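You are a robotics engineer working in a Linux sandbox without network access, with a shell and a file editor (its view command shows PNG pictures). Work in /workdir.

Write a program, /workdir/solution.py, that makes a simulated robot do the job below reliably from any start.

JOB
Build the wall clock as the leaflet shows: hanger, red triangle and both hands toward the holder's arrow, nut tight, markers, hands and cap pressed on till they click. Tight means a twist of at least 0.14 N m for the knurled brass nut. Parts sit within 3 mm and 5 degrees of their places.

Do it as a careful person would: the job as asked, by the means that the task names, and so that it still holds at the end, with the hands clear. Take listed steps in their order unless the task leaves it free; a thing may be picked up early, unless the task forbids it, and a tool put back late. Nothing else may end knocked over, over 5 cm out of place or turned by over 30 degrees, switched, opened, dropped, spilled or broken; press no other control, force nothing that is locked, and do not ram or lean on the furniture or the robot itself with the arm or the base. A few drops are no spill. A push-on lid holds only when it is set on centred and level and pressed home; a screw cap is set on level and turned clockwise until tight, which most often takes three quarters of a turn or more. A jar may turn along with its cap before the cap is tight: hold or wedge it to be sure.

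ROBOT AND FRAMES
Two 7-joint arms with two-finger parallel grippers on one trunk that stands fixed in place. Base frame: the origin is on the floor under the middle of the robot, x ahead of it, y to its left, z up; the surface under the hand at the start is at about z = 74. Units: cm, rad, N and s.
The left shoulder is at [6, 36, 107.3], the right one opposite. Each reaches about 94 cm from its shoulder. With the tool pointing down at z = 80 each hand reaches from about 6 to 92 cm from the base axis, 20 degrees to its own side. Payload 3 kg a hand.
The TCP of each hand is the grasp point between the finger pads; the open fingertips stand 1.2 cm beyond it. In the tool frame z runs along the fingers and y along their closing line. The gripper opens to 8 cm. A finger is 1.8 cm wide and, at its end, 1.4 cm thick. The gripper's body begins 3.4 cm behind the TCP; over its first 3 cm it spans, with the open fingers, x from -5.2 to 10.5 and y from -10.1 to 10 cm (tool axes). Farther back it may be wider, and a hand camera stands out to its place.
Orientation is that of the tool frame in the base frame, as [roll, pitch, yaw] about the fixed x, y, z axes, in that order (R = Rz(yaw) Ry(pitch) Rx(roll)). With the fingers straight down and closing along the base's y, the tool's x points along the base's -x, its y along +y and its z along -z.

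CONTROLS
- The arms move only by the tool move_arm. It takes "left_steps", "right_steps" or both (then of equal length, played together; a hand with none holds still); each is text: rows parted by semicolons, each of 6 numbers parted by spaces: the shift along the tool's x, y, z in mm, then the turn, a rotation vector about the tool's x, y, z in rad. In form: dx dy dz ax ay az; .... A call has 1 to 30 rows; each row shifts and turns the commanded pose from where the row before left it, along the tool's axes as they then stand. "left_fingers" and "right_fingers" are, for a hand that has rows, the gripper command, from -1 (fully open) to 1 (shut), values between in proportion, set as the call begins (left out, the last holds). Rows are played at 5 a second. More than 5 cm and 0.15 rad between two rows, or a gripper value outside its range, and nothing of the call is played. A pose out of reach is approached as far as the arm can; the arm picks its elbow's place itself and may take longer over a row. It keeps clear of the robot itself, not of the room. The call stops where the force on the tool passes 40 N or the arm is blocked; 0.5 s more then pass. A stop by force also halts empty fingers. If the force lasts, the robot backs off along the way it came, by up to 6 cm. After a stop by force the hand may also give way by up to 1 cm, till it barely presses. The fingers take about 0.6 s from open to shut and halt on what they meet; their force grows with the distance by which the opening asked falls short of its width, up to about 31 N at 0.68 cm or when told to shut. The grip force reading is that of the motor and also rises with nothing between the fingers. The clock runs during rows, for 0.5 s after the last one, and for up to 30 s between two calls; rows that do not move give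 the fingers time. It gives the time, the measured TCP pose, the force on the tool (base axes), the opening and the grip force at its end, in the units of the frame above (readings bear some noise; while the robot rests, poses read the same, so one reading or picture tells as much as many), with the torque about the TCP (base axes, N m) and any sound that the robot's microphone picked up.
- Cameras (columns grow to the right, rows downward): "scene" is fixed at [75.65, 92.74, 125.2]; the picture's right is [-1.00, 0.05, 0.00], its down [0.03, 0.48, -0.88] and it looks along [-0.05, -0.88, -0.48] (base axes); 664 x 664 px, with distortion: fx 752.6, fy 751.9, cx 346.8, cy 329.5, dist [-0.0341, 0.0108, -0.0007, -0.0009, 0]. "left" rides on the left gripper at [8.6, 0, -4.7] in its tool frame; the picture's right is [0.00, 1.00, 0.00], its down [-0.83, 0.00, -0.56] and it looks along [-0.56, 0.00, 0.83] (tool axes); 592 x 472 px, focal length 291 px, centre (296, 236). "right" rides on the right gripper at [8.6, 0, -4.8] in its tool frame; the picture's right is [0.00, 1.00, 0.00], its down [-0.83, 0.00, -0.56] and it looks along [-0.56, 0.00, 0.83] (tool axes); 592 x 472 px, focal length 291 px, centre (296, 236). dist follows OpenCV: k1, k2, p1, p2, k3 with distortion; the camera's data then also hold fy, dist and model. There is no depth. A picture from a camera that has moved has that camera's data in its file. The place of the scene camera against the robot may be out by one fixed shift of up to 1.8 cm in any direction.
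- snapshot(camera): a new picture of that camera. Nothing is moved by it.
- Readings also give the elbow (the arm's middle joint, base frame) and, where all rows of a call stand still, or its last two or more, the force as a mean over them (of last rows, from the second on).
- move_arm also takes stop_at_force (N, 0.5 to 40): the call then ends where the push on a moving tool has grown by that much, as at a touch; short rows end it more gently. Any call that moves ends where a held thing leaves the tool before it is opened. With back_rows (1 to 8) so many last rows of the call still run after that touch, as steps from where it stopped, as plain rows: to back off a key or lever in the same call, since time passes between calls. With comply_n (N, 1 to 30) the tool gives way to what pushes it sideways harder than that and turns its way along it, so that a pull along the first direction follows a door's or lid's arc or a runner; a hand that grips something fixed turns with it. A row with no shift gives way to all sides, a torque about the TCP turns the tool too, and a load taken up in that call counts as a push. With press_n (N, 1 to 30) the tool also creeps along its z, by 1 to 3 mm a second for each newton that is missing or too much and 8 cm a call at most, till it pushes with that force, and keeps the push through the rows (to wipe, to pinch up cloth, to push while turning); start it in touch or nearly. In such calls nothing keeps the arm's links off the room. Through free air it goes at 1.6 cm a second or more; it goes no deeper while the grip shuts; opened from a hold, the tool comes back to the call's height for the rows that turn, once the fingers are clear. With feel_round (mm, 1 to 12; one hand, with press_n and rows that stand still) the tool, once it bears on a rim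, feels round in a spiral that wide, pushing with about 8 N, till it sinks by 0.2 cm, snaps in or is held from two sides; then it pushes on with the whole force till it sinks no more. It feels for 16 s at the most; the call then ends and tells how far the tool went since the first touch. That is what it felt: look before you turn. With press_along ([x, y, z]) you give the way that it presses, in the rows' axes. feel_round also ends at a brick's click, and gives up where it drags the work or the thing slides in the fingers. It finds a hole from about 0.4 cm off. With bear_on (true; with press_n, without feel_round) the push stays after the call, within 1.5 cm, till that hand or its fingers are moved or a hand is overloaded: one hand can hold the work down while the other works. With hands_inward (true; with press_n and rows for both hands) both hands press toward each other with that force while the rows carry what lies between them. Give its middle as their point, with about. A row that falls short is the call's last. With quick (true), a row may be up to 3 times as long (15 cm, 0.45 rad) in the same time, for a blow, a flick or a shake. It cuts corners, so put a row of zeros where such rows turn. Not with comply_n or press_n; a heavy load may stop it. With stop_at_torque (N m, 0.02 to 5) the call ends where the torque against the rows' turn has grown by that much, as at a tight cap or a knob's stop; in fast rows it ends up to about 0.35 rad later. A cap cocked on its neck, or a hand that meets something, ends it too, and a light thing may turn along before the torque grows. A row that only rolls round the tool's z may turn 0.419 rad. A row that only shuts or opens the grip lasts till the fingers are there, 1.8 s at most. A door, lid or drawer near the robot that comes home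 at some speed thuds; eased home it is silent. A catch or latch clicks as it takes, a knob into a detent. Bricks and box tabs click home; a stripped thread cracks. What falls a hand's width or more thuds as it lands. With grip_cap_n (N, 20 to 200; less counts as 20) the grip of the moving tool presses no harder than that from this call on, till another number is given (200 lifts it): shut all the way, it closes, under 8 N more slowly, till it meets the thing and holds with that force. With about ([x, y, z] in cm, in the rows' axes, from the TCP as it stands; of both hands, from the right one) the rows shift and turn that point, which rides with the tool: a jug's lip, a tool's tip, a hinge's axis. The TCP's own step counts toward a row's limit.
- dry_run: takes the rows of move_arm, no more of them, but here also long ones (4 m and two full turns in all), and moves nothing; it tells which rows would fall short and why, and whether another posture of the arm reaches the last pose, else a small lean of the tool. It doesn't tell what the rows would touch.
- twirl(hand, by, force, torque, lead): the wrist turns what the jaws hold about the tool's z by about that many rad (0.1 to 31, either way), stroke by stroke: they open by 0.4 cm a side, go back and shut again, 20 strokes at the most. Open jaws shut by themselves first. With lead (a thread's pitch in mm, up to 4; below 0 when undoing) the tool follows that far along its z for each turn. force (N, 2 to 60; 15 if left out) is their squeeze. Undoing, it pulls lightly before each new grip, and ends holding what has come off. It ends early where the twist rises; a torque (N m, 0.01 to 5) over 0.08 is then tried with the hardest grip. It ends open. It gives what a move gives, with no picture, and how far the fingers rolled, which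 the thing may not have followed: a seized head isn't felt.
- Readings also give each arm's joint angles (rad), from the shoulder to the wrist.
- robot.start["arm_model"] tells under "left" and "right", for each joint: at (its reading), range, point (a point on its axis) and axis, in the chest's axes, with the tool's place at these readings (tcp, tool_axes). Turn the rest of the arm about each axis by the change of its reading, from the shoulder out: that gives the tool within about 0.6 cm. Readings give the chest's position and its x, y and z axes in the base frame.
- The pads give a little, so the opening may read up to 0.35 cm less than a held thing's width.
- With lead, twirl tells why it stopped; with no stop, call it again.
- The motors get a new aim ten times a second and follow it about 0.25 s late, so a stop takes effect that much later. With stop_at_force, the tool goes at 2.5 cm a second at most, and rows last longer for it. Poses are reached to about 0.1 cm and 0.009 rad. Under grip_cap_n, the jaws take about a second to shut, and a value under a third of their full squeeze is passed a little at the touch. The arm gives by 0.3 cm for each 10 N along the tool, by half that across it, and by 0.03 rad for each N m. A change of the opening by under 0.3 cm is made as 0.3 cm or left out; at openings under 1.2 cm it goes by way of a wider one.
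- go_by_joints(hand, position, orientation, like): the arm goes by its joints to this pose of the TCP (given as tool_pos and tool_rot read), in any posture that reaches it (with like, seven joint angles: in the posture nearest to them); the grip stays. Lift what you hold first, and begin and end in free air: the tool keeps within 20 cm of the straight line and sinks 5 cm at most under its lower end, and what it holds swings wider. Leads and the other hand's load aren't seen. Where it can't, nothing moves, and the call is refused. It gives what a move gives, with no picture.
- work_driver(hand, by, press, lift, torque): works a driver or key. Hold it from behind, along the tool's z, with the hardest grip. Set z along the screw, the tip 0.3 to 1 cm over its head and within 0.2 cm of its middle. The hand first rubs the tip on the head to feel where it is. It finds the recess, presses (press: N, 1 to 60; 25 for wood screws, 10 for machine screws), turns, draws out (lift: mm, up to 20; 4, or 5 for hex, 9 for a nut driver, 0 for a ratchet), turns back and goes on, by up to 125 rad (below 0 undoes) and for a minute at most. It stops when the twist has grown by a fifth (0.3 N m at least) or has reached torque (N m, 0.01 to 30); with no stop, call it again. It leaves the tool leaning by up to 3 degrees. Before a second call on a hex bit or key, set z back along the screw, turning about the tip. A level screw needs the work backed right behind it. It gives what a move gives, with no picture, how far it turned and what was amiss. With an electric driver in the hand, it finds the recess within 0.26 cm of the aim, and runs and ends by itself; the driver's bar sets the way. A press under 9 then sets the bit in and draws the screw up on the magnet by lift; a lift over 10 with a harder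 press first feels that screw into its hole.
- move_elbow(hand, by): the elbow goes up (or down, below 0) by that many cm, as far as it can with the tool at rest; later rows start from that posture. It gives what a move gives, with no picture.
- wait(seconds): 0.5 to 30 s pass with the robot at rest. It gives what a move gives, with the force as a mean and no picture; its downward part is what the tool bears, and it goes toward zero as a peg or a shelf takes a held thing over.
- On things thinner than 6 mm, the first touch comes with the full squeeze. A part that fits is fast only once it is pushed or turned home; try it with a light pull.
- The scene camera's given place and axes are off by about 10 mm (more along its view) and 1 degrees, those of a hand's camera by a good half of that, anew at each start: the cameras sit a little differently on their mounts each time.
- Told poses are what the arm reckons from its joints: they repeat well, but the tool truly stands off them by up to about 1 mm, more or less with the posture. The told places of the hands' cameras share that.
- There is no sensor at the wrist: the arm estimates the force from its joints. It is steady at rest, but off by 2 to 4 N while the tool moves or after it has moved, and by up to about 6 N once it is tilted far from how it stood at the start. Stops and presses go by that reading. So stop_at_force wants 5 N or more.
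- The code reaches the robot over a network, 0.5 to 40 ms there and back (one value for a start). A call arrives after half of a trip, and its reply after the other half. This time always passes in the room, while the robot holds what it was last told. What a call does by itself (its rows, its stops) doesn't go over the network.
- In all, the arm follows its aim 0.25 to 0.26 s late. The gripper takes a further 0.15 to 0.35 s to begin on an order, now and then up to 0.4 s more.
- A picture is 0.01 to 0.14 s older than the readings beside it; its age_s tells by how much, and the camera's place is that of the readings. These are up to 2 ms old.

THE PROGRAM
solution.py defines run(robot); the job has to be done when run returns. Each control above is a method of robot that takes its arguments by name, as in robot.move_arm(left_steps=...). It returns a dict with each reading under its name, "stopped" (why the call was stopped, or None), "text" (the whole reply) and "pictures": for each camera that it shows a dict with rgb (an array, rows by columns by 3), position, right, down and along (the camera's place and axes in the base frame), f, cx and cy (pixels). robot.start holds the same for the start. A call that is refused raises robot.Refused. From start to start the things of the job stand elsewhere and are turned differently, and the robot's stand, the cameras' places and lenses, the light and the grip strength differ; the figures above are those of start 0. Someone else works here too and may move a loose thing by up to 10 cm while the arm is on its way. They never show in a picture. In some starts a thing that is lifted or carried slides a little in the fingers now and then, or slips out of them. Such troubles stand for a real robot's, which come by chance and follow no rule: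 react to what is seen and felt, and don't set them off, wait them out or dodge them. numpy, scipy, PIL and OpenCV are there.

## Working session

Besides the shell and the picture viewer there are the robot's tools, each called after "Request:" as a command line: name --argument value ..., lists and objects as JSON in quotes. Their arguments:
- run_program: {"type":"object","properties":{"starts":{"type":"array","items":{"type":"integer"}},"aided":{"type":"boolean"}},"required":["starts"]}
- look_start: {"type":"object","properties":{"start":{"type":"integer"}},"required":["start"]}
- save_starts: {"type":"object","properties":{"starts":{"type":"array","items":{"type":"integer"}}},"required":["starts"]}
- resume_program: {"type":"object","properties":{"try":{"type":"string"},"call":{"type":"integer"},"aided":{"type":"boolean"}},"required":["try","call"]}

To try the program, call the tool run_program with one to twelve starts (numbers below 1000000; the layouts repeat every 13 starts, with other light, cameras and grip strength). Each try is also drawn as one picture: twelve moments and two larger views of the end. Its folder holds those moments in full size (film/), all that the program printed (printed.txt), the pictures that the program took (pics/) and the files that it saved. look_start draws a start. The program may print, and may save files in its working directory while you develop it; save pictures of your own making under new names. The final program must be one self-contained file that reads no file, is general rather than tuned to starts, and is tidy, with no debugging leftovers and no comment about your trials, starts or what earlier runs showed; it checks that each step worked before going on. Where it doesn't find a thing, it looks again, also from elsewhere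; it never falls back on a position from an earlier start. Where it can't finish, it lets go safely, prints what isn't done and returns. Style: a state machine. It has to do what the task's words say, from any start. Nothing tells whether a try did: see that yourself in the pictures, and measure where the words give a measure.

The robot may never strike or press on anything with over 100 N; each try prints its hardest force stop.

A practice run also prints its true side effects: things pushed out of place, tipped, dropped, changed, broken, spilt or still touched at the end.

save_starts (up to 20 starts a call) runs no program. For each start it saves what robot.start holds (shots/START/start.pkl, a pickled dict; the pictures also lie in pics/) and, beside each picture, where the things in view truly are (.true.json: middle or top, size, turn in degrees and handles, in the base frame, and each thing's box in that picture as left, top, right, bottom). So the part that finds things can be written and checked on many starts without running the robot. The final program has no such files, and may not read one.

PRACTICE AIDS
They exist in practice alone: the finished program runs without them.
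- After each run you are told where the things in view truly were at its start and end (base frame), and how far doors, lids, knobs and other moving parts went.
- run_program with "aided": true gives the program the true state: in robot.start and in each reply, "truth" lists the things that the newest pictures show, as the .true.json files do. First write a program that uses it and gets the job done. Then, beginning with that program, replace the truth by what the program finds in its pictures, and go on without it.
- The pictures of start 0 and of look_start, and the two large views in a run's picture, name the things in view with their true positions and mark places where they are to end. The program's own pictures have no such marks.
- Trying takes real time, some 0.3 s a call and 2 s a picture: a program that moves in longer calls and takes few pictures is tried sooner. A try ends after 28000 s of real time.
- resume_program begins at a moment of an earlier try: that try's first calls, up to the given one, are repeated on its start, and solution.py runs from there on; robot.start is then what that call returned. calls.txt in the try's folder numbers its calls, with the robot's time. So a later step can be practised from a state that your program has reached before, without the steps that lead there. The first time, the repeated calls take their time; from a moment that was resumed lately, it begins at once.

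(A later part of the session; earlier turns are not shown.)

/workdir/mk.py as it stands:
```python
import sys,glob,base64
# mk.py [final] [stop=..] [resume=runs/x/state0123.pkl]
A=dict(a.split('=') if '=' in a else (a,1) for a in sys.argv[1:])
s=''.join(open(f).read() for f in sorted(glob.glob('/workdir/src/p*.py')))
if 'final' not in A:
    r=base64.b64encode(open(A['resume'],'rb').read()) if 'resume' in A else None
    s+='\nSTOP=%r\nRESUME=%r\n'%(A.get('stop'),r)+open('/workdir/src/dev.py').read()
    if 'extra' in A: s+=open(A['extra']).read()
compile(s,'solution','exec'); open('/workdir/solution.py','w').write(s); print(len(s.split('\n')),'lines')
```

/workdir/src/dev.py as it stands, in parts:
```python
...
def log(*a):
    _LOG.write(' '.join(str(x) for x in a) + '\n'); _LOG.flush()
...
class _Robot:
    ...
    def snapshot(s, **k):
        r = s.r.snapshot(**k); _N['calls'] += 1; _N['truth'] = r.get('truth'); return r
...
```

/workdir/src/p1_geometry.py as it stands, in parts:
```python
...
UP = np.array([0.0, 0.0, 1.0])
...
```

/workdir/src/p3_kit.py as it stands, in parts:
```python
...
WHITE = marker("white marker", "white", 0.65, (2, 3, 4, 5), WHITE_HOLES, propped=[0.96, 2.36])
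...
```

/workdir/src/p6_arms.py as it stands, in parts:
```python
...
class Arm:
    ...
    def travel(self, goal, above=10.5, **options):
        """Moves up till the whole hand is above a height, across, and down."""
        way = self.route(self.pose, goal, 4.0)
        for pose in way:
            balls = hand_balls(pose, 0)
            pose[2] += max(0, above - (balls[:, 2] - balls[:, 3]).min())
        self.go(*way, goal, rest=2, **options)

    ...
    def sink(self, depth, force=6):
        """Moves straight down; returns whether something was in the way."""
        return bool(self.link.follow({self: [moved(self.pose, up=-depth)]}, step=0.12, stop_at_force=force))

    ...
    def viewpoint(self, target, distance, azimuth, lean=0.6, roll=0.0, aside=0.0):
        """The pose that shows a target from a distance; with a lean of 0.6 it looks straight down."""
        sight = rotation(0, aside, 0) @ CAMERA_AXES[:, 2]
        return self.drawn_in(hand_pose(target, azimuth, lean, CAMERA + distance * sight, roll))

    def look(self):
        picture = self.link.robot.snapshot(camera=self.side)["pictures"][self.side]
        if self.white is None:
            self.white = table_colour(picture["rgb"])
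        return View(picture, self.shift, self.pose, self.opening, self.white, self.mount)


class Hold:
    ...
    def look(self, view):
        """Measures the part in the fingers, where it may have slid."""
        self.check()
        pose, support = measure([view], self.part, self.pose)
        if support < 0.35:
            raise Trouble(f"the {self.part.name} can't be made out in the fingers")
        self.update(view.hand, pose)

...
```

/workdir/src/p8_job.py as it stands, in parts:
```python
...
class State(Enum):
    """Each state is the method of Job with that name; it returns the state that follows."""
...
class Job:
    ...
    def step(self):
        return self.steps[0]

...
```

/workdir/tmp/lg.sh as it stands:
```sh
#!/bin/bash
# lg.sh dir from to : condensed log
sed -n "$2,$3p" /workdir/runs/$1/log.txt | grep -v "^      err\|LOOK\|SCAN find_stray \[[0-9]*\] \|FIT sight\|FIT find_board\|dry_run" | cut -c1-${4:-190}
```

View /workdir/tmp/a.png

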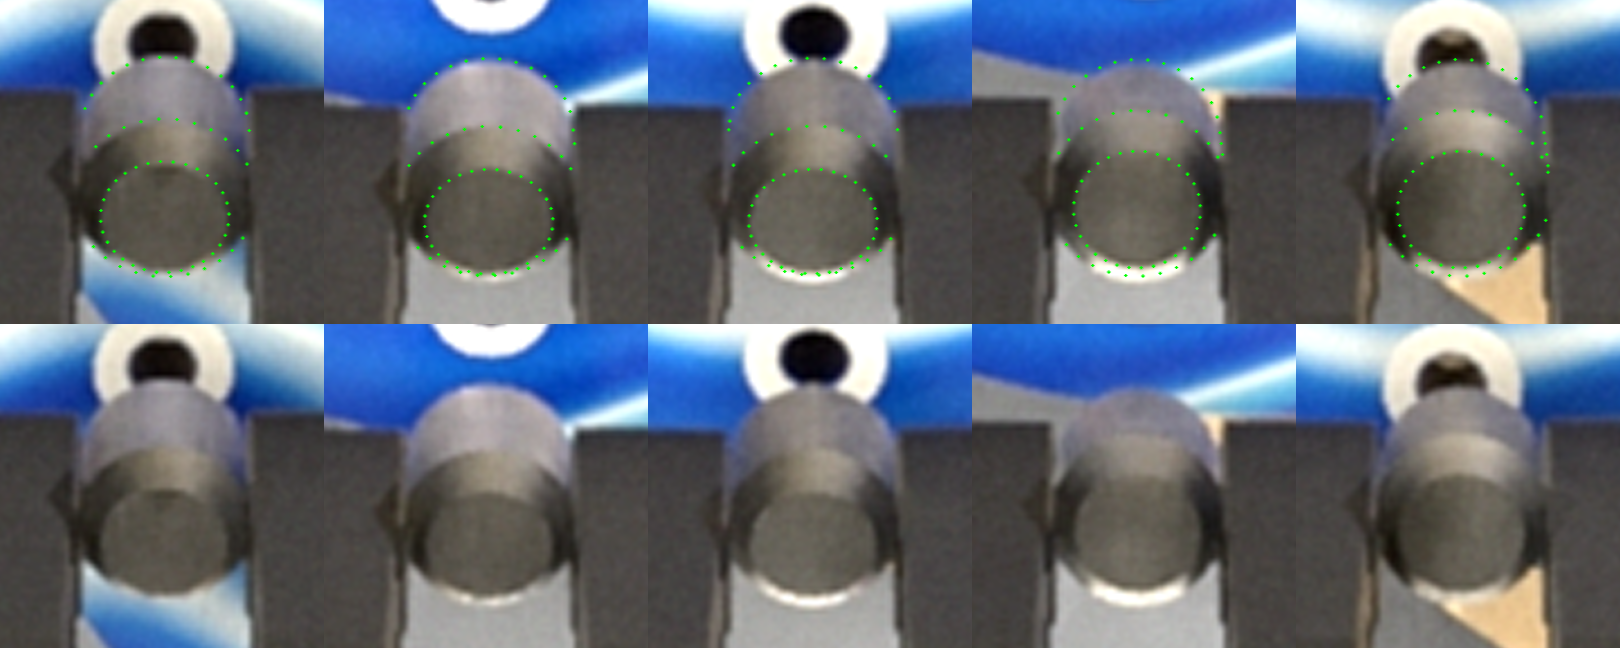

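```bash
cd /workdir && cat > tmp/x5.py <<'EOF'

def HOOK(job, name):
    if name != 'fit_part': return None
    arm, L = job.right, job.left
    seat = job.bench.seat(WHITE, job.step.hole)
    log('SEAT', seat, job.bench.dial, job.hold.pose)
    for az, lean in ((-0.9, 1.35-1.9), (0.67, -0.6)):
        pass
    def see():
        r = job.link.robot.snapshot(camera='right'); log([(t['name'][-8:], t['centre'], t['tilt']) for t in r['truth']])
    see()
    L.travel(L.viewpoint(seat[:3] + 0.5 * UP, 20, -0.9, -0.35), above=16, opening=8)
    L.look()
    arm.sink(0.8); L.look(); arm.look()
    return State.DONE
EOF
python mk.py resume=runs/033_start16/state0596.pkl extra=tmp/x5.py
```

```text
2190 lines
```

Request:
resume_program --try "033_start16" --call 596 --aided true

```text
start 16: the program ran to its end; ended at 1114 s after 90 calls; force stops 0; side effects: none; picture: runs/034_start16/film.png
truly, at the start (base frame, cm): clock movement middle [81.7, 41.7, 77.4], turned -7.0 degrees; red rubber spacer middle [84.6, -0.6, 75.8], turned -93.0 degrees; blue resin dial middle [61.0, 40.0, 80.5], turned -135.0 degrees; steel washer middle [84.2, -6.6, 75.7], turned -93.0 degrees; knurled brass nut middle [83.9, -12.6, 75.2], turned -93.0 degrees; large gold marker middle [65.1, -1.4, 75.6], turned -102.0 degrees; large gold marker middle [64.2, -5.5, 75.6], turned -102.0 degrees; large gold marker middle [69.4, -2.3, 75.6], turned -102.0 degrees; large gold marker middle [68.5, -6.4, 75.6], turned -102.0 degrees; small white marker middle [63.4, -9.6, 75.6], turned -102.0 degrees; small white marker middle [62.5, -13.7, 75.6], turned -102.0 degrees; small white marker middle [61.6, -17.8, 75.6], turned -102.0 degrees; small white marker middle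 [60.8, -21.9, 75.6], turned -102.0 degrees; small white marker middle [67.7, -10.5, 75.6], turned -102.0 degrees; small white marker middle [66.8, -14.6, 75.6], turned -102.0 degrees; small white marker middle [65.9, -18.7, 75.6], turned -102.0 degrees
truly, at the end (base frame, cm): clock movement middle [74.2, 15.0, 78.3], turned -91.0 degrees; blue resin dial middle [73.0, 14.9, 77.8], turned -91.0 degrees; steel washer middle [73.0, 14.9, 78.4], turned -73.0 degrees; knurled brass nut middle [73.0, 15.0, 78.9], turned -108.0 degrees; large gold marker middle [80.8, 14.7, 78.5], turned -90.0 degrees; large gold marker middle [72.9, 7.1, 78.5], turned -102.0 degrees; large gold marker middle [73.2, 22.7, 78.5], turned -70.0 degrees; large gold marker middle [65.2, 15.1, 78.5], turned -78.0 degrees; small white marker middle [79.8, 18.6, 78.6], turned -73.0 degrees; small white marker middle [79.7, 10.9, 78.6], turned -78.0 degrees; small white marker middle [76.8, 8.0, 78.6], turned -88.0 degrees; small white marker middle [66.3, 18.9, 78.6], turned -76.0 degrees; small white marker middle [77.0, 21.6, 78.6], turned -71.0 degrees; small white marker middle [69.3, 21.8, 78.6], turned -77.0 degrees; small white marker middle [69.0, 8.3, 78.6], turned -84.0 degrees; small white marker middle [66.2, 11.2, 78.6], turned -98.0 degrees
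white marker: the left arm fell short
white marker: the left arm fell short
white marker: the left arm fell short
white marker: the right arm was stopped: stopped in row 25 (right hand): the held thing left the tool; the commanded pose is now the measured one
not done: white marker, pressing the white markers, hour hand, minute hand, cap, last inspection
```

```bash
cd /workdir && head -12 runs/034_start16/log.txt | cut -c1-700; grep -n "STATE\|MEAS\|PRINT\|MOVED" runs/034_start16/log.txt | cut -c1-170 | head -40
```

```text
STATE fit_part white marker call 596 t 957.1
SEAT [66.24 11.1   4.48  0.    0.   -0.01] [73.07 14.87  4.43  0.   -0.   -0.02] [66.23 11.09  5.5   0.   -0.   -1.43]
[('movement', [74.2, 14.9, 78.3], 0), ('r spacer', [73.0, 15.0, 77.1], 0), ('sin dial', [73.0, 14.9, 77.8], 0), ('l washer', [73.0, 14.9, 78.4], 0), ('rass nut', [73.0, 15.0, 78.9], 0), ('d marker', [80.8, 14.7, 78.5], 0), ('d marker', [72.8, 7.1, 78.5], 0), ('d marker', [73.1, 22.7, 78.5], 0), ('d marker', [65.2, 15.0, 78.5], 0), ('e marker', [79.8, 18.6, 78.6], 0), ('e marker', [79.7, 10.9, 78.6], 0), ('e marker', [76.8, 8.0, 78.6], 0), ('e marker', [66.3, 18.9, 78.6], 0), ('e marker', [77.0, 21.6, 78.6], 0), ('e marker', [69.2, 21.7, 78.6], 0), ('e marker', [69.0, 8.2, 78.6], 0)]
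   #598 l 17 [62.52 22.85 20.23] F [-0.5 -0.2 -0.8] tz -0.17 op 8.0 0.2 left=-1.0 SHORT left hand out of reach, approached as far as the arm can: row 10 (row 10: the arm would meet the other arm; sh
PRINT white marker: the left arm fell short
STATE recover white marker call 598 t 960.4
   #599 r 3 [66.07 11.01  7.53] F [ 1.6  0.4 -1.4] tz 0.02 op 1.18 26.2 SHORT right hand out of reach, approached as far as the arm can: row 2 (row 2: the arm would meet the other arm; sho
STATE carry_part white marker call 599 t 961.3
   #600 l 12 [50.02 50.08 28.06] F [-1.7 -1.4 -2.1] tz -0.03 op 8.0 0.0
   #601 dry_run every row is in reach
   #602 r 5 [66.1  11.08  8.91] F [ 0.9 -0.5 -2. ] tz 0.13 op 1.18 26.4
   LOOK v148 right [66.17 11.04  8.94 38.1  15.99 -0.09]
1:STATE fit_part white marker call 596 t 957.1
5:PRINT white marker: the left arm fell short
6:STATE recover white marker call 598 t 960.4
8:STATE carry_part white marker call 599 t 961.3
13:   MOVED clock movement [74.2, 14.9, 78.3] -90.0 0
14:   MOVED red rubber spacer [73.0, 15.0, 77.1] -72.0 0
15:   MOVED blue resin dial [73.0, 14.9, 77.8] -91.0 0
16:   MOVED steel washer [73.0, 14.9, 78.4] -73.0 0
17:   MOVED knurled brass nut [73.0, 15.0, 78.9] -108.0 0
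18:   MOVED large gold marker [80.8, 14.7, 78.5] -90.0 0
19:   MOVED large gold marker [72.8, 7.1, 78.5] -102.0 0
20:   MOVED large gold marker [73.1, 22.7, 78.5] -70.0 0
21:   MOVED large gold marker [65.2, 15.0, 78.5] -78.0 0
22:   MOVED small white marker [79.8, 18.6, 78.6] -73.0 0
23:   MOVED small white marker [79.7, 10.9, 78.6] -78.0 0
24:   MOVED small white marker [76.8, 8.0, 78.6] -88.0 0
25:   MOVED small white marker [66.3, 18.9, 78.6] -76.0 0
26:   MOVED small white marker [77.0, 21.6, 78.6] -71.0 0
27:   MOVED small white marker [69.2, 21.7, 78.6] -77.0 0
28:   MOVED small white marker [69.0, 8.2, 78.6] -84.0 0
29:   MEAS [148] [ 66.25  11.15   7.24   0.06   0.21 -81.9 ] d [-0.01  0.05  0.    0.    0.    0.  ] 0.85 
34:   MEAS [149] [ 66.24  11.13   5.72   0.53   0.07 -81.93] d [0.02 0.   0.   0.   0.   0.  ] 0.89 
38:STATE fit_part white marker call 606 t 968.4
42:PRINT white marker: the left arm fell short
43:STATE recover white marker call 608 t 971.0
45:STATE carry_part white marker call 609 t 971.9
50:   MEAS [150] [ 66.17  11.14   7.28   0.06   0.21 -81.9 ] d [0. 0. 0. 0. 0. 0.] 0.88 
55:   MEAS [151] [ 66.32  11.04   5.73   0.46   0.17 -81.88] d [ 0.   -0.03  0.    0.    0.    0.  ] 0.89 
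59:STATE fit_part white marker call 616 t 978.9
63:PRINT white marker: the left arm fell short
64:STATE recover white marker call 618 t 981.5
66:STATE lay_down white marker call 619 t 982.2
70:PRINT white marker: the right arm was stopped: stopped in row 25 (right hand): the held thing left the tool; the commanded pose is now the measured one
71:STATE recover white marker call 622 t 990.6
75:STATE find_part white marker call 625 t 998.6
103:   MEAS [154, 155] [  67.35  -31.32    1.03 -134.06   17.65   82.5 ] d [ 0.   -0.01  0.    0.    0.    0.  ] 0.85 
106:STATE pick_part white marker call 635 t 1014.9
119:STATE carry_part white marker call 643 t 1032.0
120:STATE lay_down white marker call 643 t 1032.0
127:STATE find_part white marker call 648 t 1041.5
```

```bash
cd /workdir && grep -n "PRINT\|SHORT\|limit at" runs/033_start19/log.txt | cut -c1-250; n=$(grep -n "PRINT aligning" runs/033_start19/log.txt | head -1| cut -d: -f1); tmp/lg.sh 033_start19 $((n-12)) $((n+22)) 130;  n=$(grep -n "PRINT white marker: the right" runs/033_start19/log.txt | head -1| cut -d: -f1); tmp/lg.sh 033_start19 $((n-2)) $((n+120)) 150 | grep -v "^   #"
```

```text
150:PRINT red spacer: the right arm was stopped: stopped in row 7 (right hand): the held thing left the tool; the commanded pose is now the measured one
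468:   #265 l 30 [75.1  19.98 11.8 ] F [-0.1  0.5  1.7] tz 0.17 op 7.99 0.1 left=-1.0 SHORT left hand out of reach, approached as far as the arm can: row 20 (row 20: joint 1 at its end (1 is at the shou
469:   #266 l 9 [75.1  19.93 11.84] F [0.9 0.  3.7] tz 0.15 op 7.99 0.0 left=-1.0 SHORT left hand out of reach, approached as far as the arm can: row 1 (row 1: joint 1 at its end (1 is at the should
470:PRINT aligning the dial: the left arm fell short
472:   #267 l 7 [75.14 19.87 12.16] F [1.  0.2 3.6] tz 0.12 op 7.99 0.0 SHORT left hand out of reach, approached as far as the arm can: row 1 (row 1: joint 1 at its end (1 is at the should
473:PRINT aligning the dial: the left arm fell short
758:   #428 l 3 [65.3  15.28  6.62] F [-1.1 -0.9  4.3] tz 0.16 op 0.0 17.6 STOP stopped in row 2 (left hand): the force on the tool passed its limit at 40 N (the readings are from after the stop); the commanded HEARD snap
1066:PRINT white marker: the right arm was stopped: stopped in row 15 (right hand): the held thing left the tool; the commanded pose is now the measured one
1162:PRINT white marker: it is not down in its hole
1471:PRINT white marker: the white marker can't be reached
2136:PRINT white marker: the white marker is nowhere in sight
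2650:PRINT white marker: the white marker is nowhere in sight
2653:PRINT not done: white marker, pressing the white markers, hour hand, minute hand, cap, last inspection
   #259 l 8 [72.96 14.91  5.92] F [2.  0.2 0.6] tz 0.13 op 1.98 22.0 grip_cap_n=20 left=1.0
   #260 l 17 [72.99 14.9   5.84] F [-0.4  2.4  3. ] tz -0.01 op 1.98 22.1
   #261 l 4 [72.98 14.81  5.85] F [0.7 0.1 1.5] tz -0.02 op 3.17 0.0 left=0.2
   #262 l 5 [72.99 14.87 10.91] F [ 0.4 -0.4  2.9] tz -0.05 op 3.17 0.0
STATE check_dial aligning the dial call 262 t 464.2
   #263 l 6 [73.13 14.88 16.46] F [0.4 0.7 1.9] tz -0.05 op 3.17 0.0
   FIT check_dial [83] [72.89 14.87  4.37  0.06  0.09  0.87] d [-0.07  0.03  0.03 -0.03  0.06  2.17] 0.99 T dial [72.9, 14.9, 77.8
STATE turn_dial aligning the dial call 264 t 465.9
   #265 l 30 [75.1  19.98 11.8 ] F [-0.1  0.5  1.7] tz 0.17 op 7.99 0.1 left=-1.0 SHORT left hand out of reach, approached as far 
   #266 l 9 [75.1  19.93 11.84] F [0.9 0.  3.7] tz 0.15 op 7.99 0.0 left=-1.0 SHORT left hand out of reach, approached as far as t
PRINT aligning the dial: the left arm fell short
STATE recover aligning the dial call 266 t 471.6
   #267 l 7 [75.14 19.87 12.16] F [1.  0.2 3.6] tz 0.12 op 7.99 0.0 SHORT left hand out of reach, approached as far as the arm can
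PRINT aligning the dial: the left arm fell short
STATE recover aligning the dial call 267 t 472.4
   #268 l 4 [75.12 20.13 16.01] F [0.2 0.8 2.4] tz 0.02 op 7.99 0.0
   #269 go_by_joints None
STATE check_dial aligning the dial call 269 t 478.9
   #270 l 12 [72.61 14.85 16.41] F [1.5 0.6 2. ] tz 0.1 op 7.99 0.2
   FIT check_dial [84] [72.85 14.82  4.34  0.01 -0.05  0.87] d [-0.04 -0.05  0.04  0.01 -0.05 -0.  ] 0.99 T dial [72.9, 14.9, 77.8
STATE turn_dial aligning the dial call 271 t 481.8
   #272 l 14 [77.28 24.45  7.5 ] F [2.  0.9 4. ] tz 0.13 op 7.99 0.1 left=-1.0
   #274 l 11 [77.25 24.42  2.53] F [1.4 0.4 2.2] tz 0.18 op 7.99 0.0 stop_at_force=12
   #275 r 20 [68.1   4.58  7.6 ] F [0.5 1.  0.6] tz 0.32 op 1.25 0.2 right=0.68
   #277 r 12 [68.21  4.42  2.48] F [-1.  -1.5  2.3] tz 0.42 op 1.25 0.0 stop_at_force=12
PRINT white marker: the right arm was stopped: stopped in row 15 (right hand): the held thing left the tool; the commanded pose is now the measured on
STATE recover white marker call 570 t 928.8
STATE find_part white marker call 571 t 930.7
   SCAN find_stray [157, 158] [ 70.08  -3.48   0.65  71.4   54.79 -52.5 ] 0.51 
   MEAS [157, 158] [ 70.1   -3.51   0.65  71.4   54.79 -52.5 ] d [ 0.03 -0.03  0.    0.    0.    0.  ] 0.78 
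   GRASP right [ 70.65  -4.23   1.37 -52.5  -21.82   0.  ] lean after 1.19 w 1.3 2.6 [0. 0. 2.] cpu 0.5
STATE pick_part white marker call 585 t 945.4
   FIT pick_part [159] [ 70.15  -3.52   0.66  71.4   54.79 -52.5 ] d [ 0.05 -0.01  0.01  0.    0.    0.  ] 0.81 
   FIT pick_part [159, 160] [ 70.16  -3.53   0.67  71.4   54.79 -52.5 ] d [ 0.01 -0.01  0.01  0.    0.    0.  ] 0.83 
STATE carry_part white marker call 592 t 956.3
   MEAS [161] [66.1  11.23  7.14  0.38  0.15 23.23] d [0.01 0.01 0.   0.   0.   0.  ] 0.88 
   MEAS [162] [65.98 11.21  5.74  0.38  0.15 23.23] d [-0.03 -0.02  0.    0.    0.    0.  ] 0.83 
STATE fit_part white marker call 599 t 963.9
STATE check_part white marker call 602 t 969.5
   SCAN find_on_seat [163] [66.08 11.31  4.55  0.    0.   -0.99] 0.60 
   FIT find_on_seat [163] [66.07 11.3   4.55  0.66 -3.56 -0.99] d [-0.   -0.01 -0.01  0.66 -3.56  0.  ] 0.81 
STATE press_markers pressing the white markers call 603 t 969.5
PRINT white marker: it is not down in its hole
STATE recover white marker call 608 t 984.7
STATE find_part white marker call 609 t 986.7
```

```bash
cd /workdir && tmp/lg.sh 033_start19 745 762 170; tmp/lg.sh 033_start19 1150 1164 170; sed -n 1164,2653p runs/033_start19/log.txt | grep "MEAS\|GRASP\|MOVED\|STATE\|PRINT" | cut -c1-150 | head -40; grep -n "LOOK v083" -A4 runs/033_start19/log.txt | cut -c1-250
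```

```text
   #417 l 16 [72.63  7.07  6.74] F [ 1.5 -1.1  2.9] tz 0.02 op 0.0 17.0 stop_at_force=8 STOP stopped in row 15 (left hand): the force on the tool changed by as much as wa
   #418 l 3 [72.65  7.05  6.72] F [-1.   0.6  9.8] tz 0.02 op 0.0 16.8
   #419 l 3 [72.66  7.06  6.71] F [-2.  -0.1 13.3] tz 0.02 op 0.0 17.4
   #420 l 3 [72.66  7.06  6.71] F [-2.7  0.1 15.1] tz 0.02 op 0.0 16.9
   #421 l 3 [72.64  7.05  6.61] F [-3.3  1.6 17.5] tz 0.04 op 0.0 16.9 HEARD snap
   #422 l 3 [72.6   7.1   7.32] F [-0.5 -1.9  3.2] tz 0.02 op 0.0 17.8
   #423 l 7 [65.16 15.3   7.87] F [-0.9 -0.4  3.6] tz 0.14 op 0.0 17.8
   #424 l 16 [65.21 15.25  6.72] F [ 1.2 -0.2  4.1] tz 0.15 op 0.0 17.4 stop_at_force=8 STOP stopped in row 16 (left hand): the force on the tool changed by as much as wa
   #425 l 3 [65.23 15.24  6.7 ] F [-1.7  0.7 12.1] tz 0.15 op 0.0 16.8
   #426 l 3 [65.24 15.23  6.69] F [-3.4  1.4 16.2] tz 0.14 op 0.0 17.3
   #427 l 3 [65.24 15.23  6.69] F [-4.6  2.  18.8] tz 0.15 op 0.0 17.0
   #428 l 3 [65.3  15.28  6.62] F [-1.1 -0.9  4.3] tz 0.16 op 0.0 17.6 STOP stopped in row 2 (left hand): the force on the tool passed its limit at 40 N (the readings are
   #429 l 3 [65.25 15.27  8.09] F [0.4 0.  2.4] tz 0.05 op 0.0 0.0
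STATE find_part white marker call 429 t 730.9
   GRASP left [ 60.47 -12.58   3.1  -38.32  20.05  -0.  ] lean after 0.35 w 1.3 2.6 [0. 0. 2.] cpu 0.9
   SCAN find_on_seat [163] [66.08 11.31  4.55  0.    0.   -0.99] 0.60 
   FIT find_on_seat [163] [66.07 11.3   4.55  0.66 -3.56 -0.99] d [-0.   -0.01 -0.01  0.66 -3.56  0.  ] 0.81 
STATE press_markers pressing the white markers call 603 t 969.5
   #604 r 24 [ 50.21 -49.97  28.01] F [-1.7 -2.4 -0.6] tz 0.04 op 2.18 0.1
   #605 l 15 [71.45 15.38 16.26] F [ 0.4 -1.5  2.8] tz -0.05 op 0.0 17.4 left=1.0 grip_cap_n=200
   #607 l 8 [79.85 18.66  7.85] F [ 1.9 -0.7  3.8] tz 0.06 op 0.0 17.7
   #608 l 16 [79.89 18.7   6.7 ] F [-1.6 -0.1 10.4] tz 0.11 op 0.0 17.3 stop_at_force=8
PRINT white marker: it is not down in its hole
STATE recover white marker call 608 t 984.7
   #609 l 7 [79.83 18.63 13.69] F [-0.3  0.3  2.1] tz 0.02 op 0.0 17.8
STATE find_part white marker call 609 t 986.7
   MEAS [169, 170] [  72.4    26.7    -0.03 -109.99   -0.32   90.  ] d [  0.06  -0.13  -0.68 -19.99  -0.32   0.  ] 0.41 
   MEAS [171, 172] [ 80.4   10.84   4.5   61.36  77.46 -37.5 ] d [-0.57 -0.61 -0.55  6.57  6.06  0.  ] 0.44 T marker [79.6, 10.8, 78.6] -64.0 0
   MEAS [174, 175] [ 72.73  26.86   0.65 -89.23 -11.75  97.5 ] d [ 0.01 -0.09  0.    0.    0.    0.  ] 0.41 
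   MEAS [178, 179] [ 80.92  11.48   5.05  54.79  71.4  -37.5 ] d [-0.05  0.04  0.    0.    0.    0.  ] 0.32 T marker [79.6, 10.8, 78.6] -64.0 0
   MEAS [190, 191] [  72.82    3.03    1.03   17.65 -134.06 -172.5 ] d [ 0.02 -0.01  0.    0.    0.    0.  ] 0.37 
   MEAS [195, 196] [  72.84    2.98    0.28   24.51 -122.12 -165.  ] d [ -0.01  -0.12  -0.75 -10.49   8.49   0.  ] 0.44 
   MEAS [197, 198] [ 80.31  10.76   4.34  51.87  84.24 -30.  ] d [-0.23  0.35 -0.71  6.87  6.3   0.  ] 0.46 T marker [79.6, 10.8, 78.6] -64.0 0
   MEAS [199, 200] [  80.67   10.29    5.05   71.4   -54.79 -127.5 ] d [-0.04  0.03  0.    0.    0.    0.  ] 0.42 T marker [79.6, 10.8, 78.6] -64.0 0
   MEAS [209, 210] [ 91.89 -11.23   0.65 -23.29 -86.93 165.  ] d [-0.08  0.02  0.    0.    0.    0.  ] 0.61 
PRINT white marker: the white marker can't be reached
STATE recover white marker call 706 t 1182.0
STATE find_part white marker call 707 t 1184.7
   MEAS [213, 214] [  98.99   -8.21    0.89 -115.22   90.06   52.5 ] d [-0.01 -0.2  -0.13 -7.95  7.75  0.  ] 0.58 
   MEAS [217, 218] [ 91.9  -11.16   0.65 -23.29 -86.93 165.  ] d [-0.11  0.04  0.    0.    0.    0.  ] 0.59 
   MEAS [220, 221] [ 72.74  26.97   0.65 -89.23 -11.75  97.5 ] d [ 0.08 -0.11  0.    0.    0.    0.  ] 0.38 
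   MEAS [224, 225] [  79.8    18.61    5.24  161.41  -65.55 -112.5 ] d [ -0.15  -0.03  -0.18  36.49 -13.8    0.  ] 0.72 T marker [79.8, 18.6, 78.6] -5
   GRASP left [ 79.85  18.97   5.77  84.33 -45.2    2.12] lean after 2.45 w 1.3 2.6 [0. 0. 2.] cpu 0.6
STATE pick_part white marker call 739 t 1243.3
STATE carry_part white marker call 746 t 1255.5
STATE lay_down white marker call 746 t 1255.5
STATE find_part white marker call 751 t 1264.6
   MOVED small white marker [72.2, 31.2, 74.9] 29.0 135
   MEAS [229, 230] [  72.26   31.1     1.03 -117.1   -67.61  120.  ] d [-0.01 -0.01  0.    0.    0.    0.  ] 0.79 T marker [72.2, 31.2, 74.9] 29.0 135
   GRASP left [ 72.12  31.34   1.36 120.    -6.88  -0.  ] lean after 2.24 w 1.3 2.6 [0. 0. 2.] cpu 0.9
STATE pick_part white marker call 758 t 1276.9
STATE carry_part white marker call 765 t 1289.2
STATE lay_down white marker call 765 t 1289.2
STATE find_part white marker call 770 t 1298.7
   MOVED small white marker [72.1, 33.1, 74.7] 28.0 90
   MEAS [234, 235] [ 71.9   33.31   1.    -0.   179.94   0.  ] d [0.09 0.02 0.   0.   0.   0.  ] 0.58 T marker [72.1, 33.1, 74.7] 28.0 90
   MEAS [236, 237] [  76.96   23.2     5.43  -17.65 -134.06  172.5 ] d [-0.01 -0.05  0.    0.    0.    0.  ] 0.26 T marker [77.1, 21.5, 78.6] -57.0 0
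   MEAS [238, 239] [ 72.42  26.81   0.65 -90.     0.    90.  ] d [ 0.15 -0.04  0.    0.    0.    0.  ] 0.37 
   MEAS [241, 242] [71.86 33.23  0.    0.    0.    0.  ] d [0.09 0.   0.   0.   0.   0.  ] 0.41 T marker [72.1, 33.1, 74.7] 28.0 90
   MEAS [245, 246] [ 72.76  26.89   0.65 -89.23 -11.75  97.5 ] d [ 0.05 -0.12  0.    0.    0.    0.  ] 0.36 
   MEAS [248, 249] [71.84 33.22  0.    0.    0.    0.  ] d [0.05 0.02 0.   0.   0.   0.  ] 0.43 T marker [72.1, 33.1, 74.7] 28.0 90
   MEAS [250, 251] [  72.41   27.13    1.03 -134.06  -17.65   97.5 ] d [-0.02 -0.04  0.    0.    0.    0.  ] 0.38 
   MEAS [252, 253] [ 76.57  23.11   5.4   -0.   179.94   0.  ] d [-0.05  0.    0.    0.    0.    0.  ] 0.27 T marker [77.1, 21.5, 78.6] -57.0 0
   MEAS [262, 263] [ 72.34   3.35   0.65  89.23  11.75 -82.5 ] d [-0.02 -0.01  0.    0.    0.    0.  ] 0.38 
   MEAS [267, 268] [ 72.38   3.33   0.65  90.    -0.   -90.  ] d [-0.01  0.02  0.    0.    0.    0.  ] 0.36 
465:   LOOK v083 left [73.13 14.88 16.46 11.   11.63  0.02]
466-   FIT check_dial [83] [72.89 14.87  4.37  0.06  0.09  0.87] d [-0.07  0.03  0.03 -0.03  0.06  2.17] 0.99 T dial [72.9, 14.9, 77.8] -89.0 0
467-STATE turn_dial aligning the dial call 264 t 465.9
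468-   #265 l 30 [75.1  19.98 11.8 ] F [-0.1  0.5  1.7] tz 0.17 op 7.99 0.1 left=-1.0 SHORT left hand out of reach, approached as far as the arm can: row 20 (row 20: joint 1 at its end (1 is at the shou
469-   #266 l 9 [75.1  19.93 11.84] F [0.9 0.  3.7] tz 0.15 op 7.99 0.0 left=-1.0 SHORT left hand out of reach, approached as far as the arm can: row 1 (row 1: joint 1 at its end (1 is at the should
```

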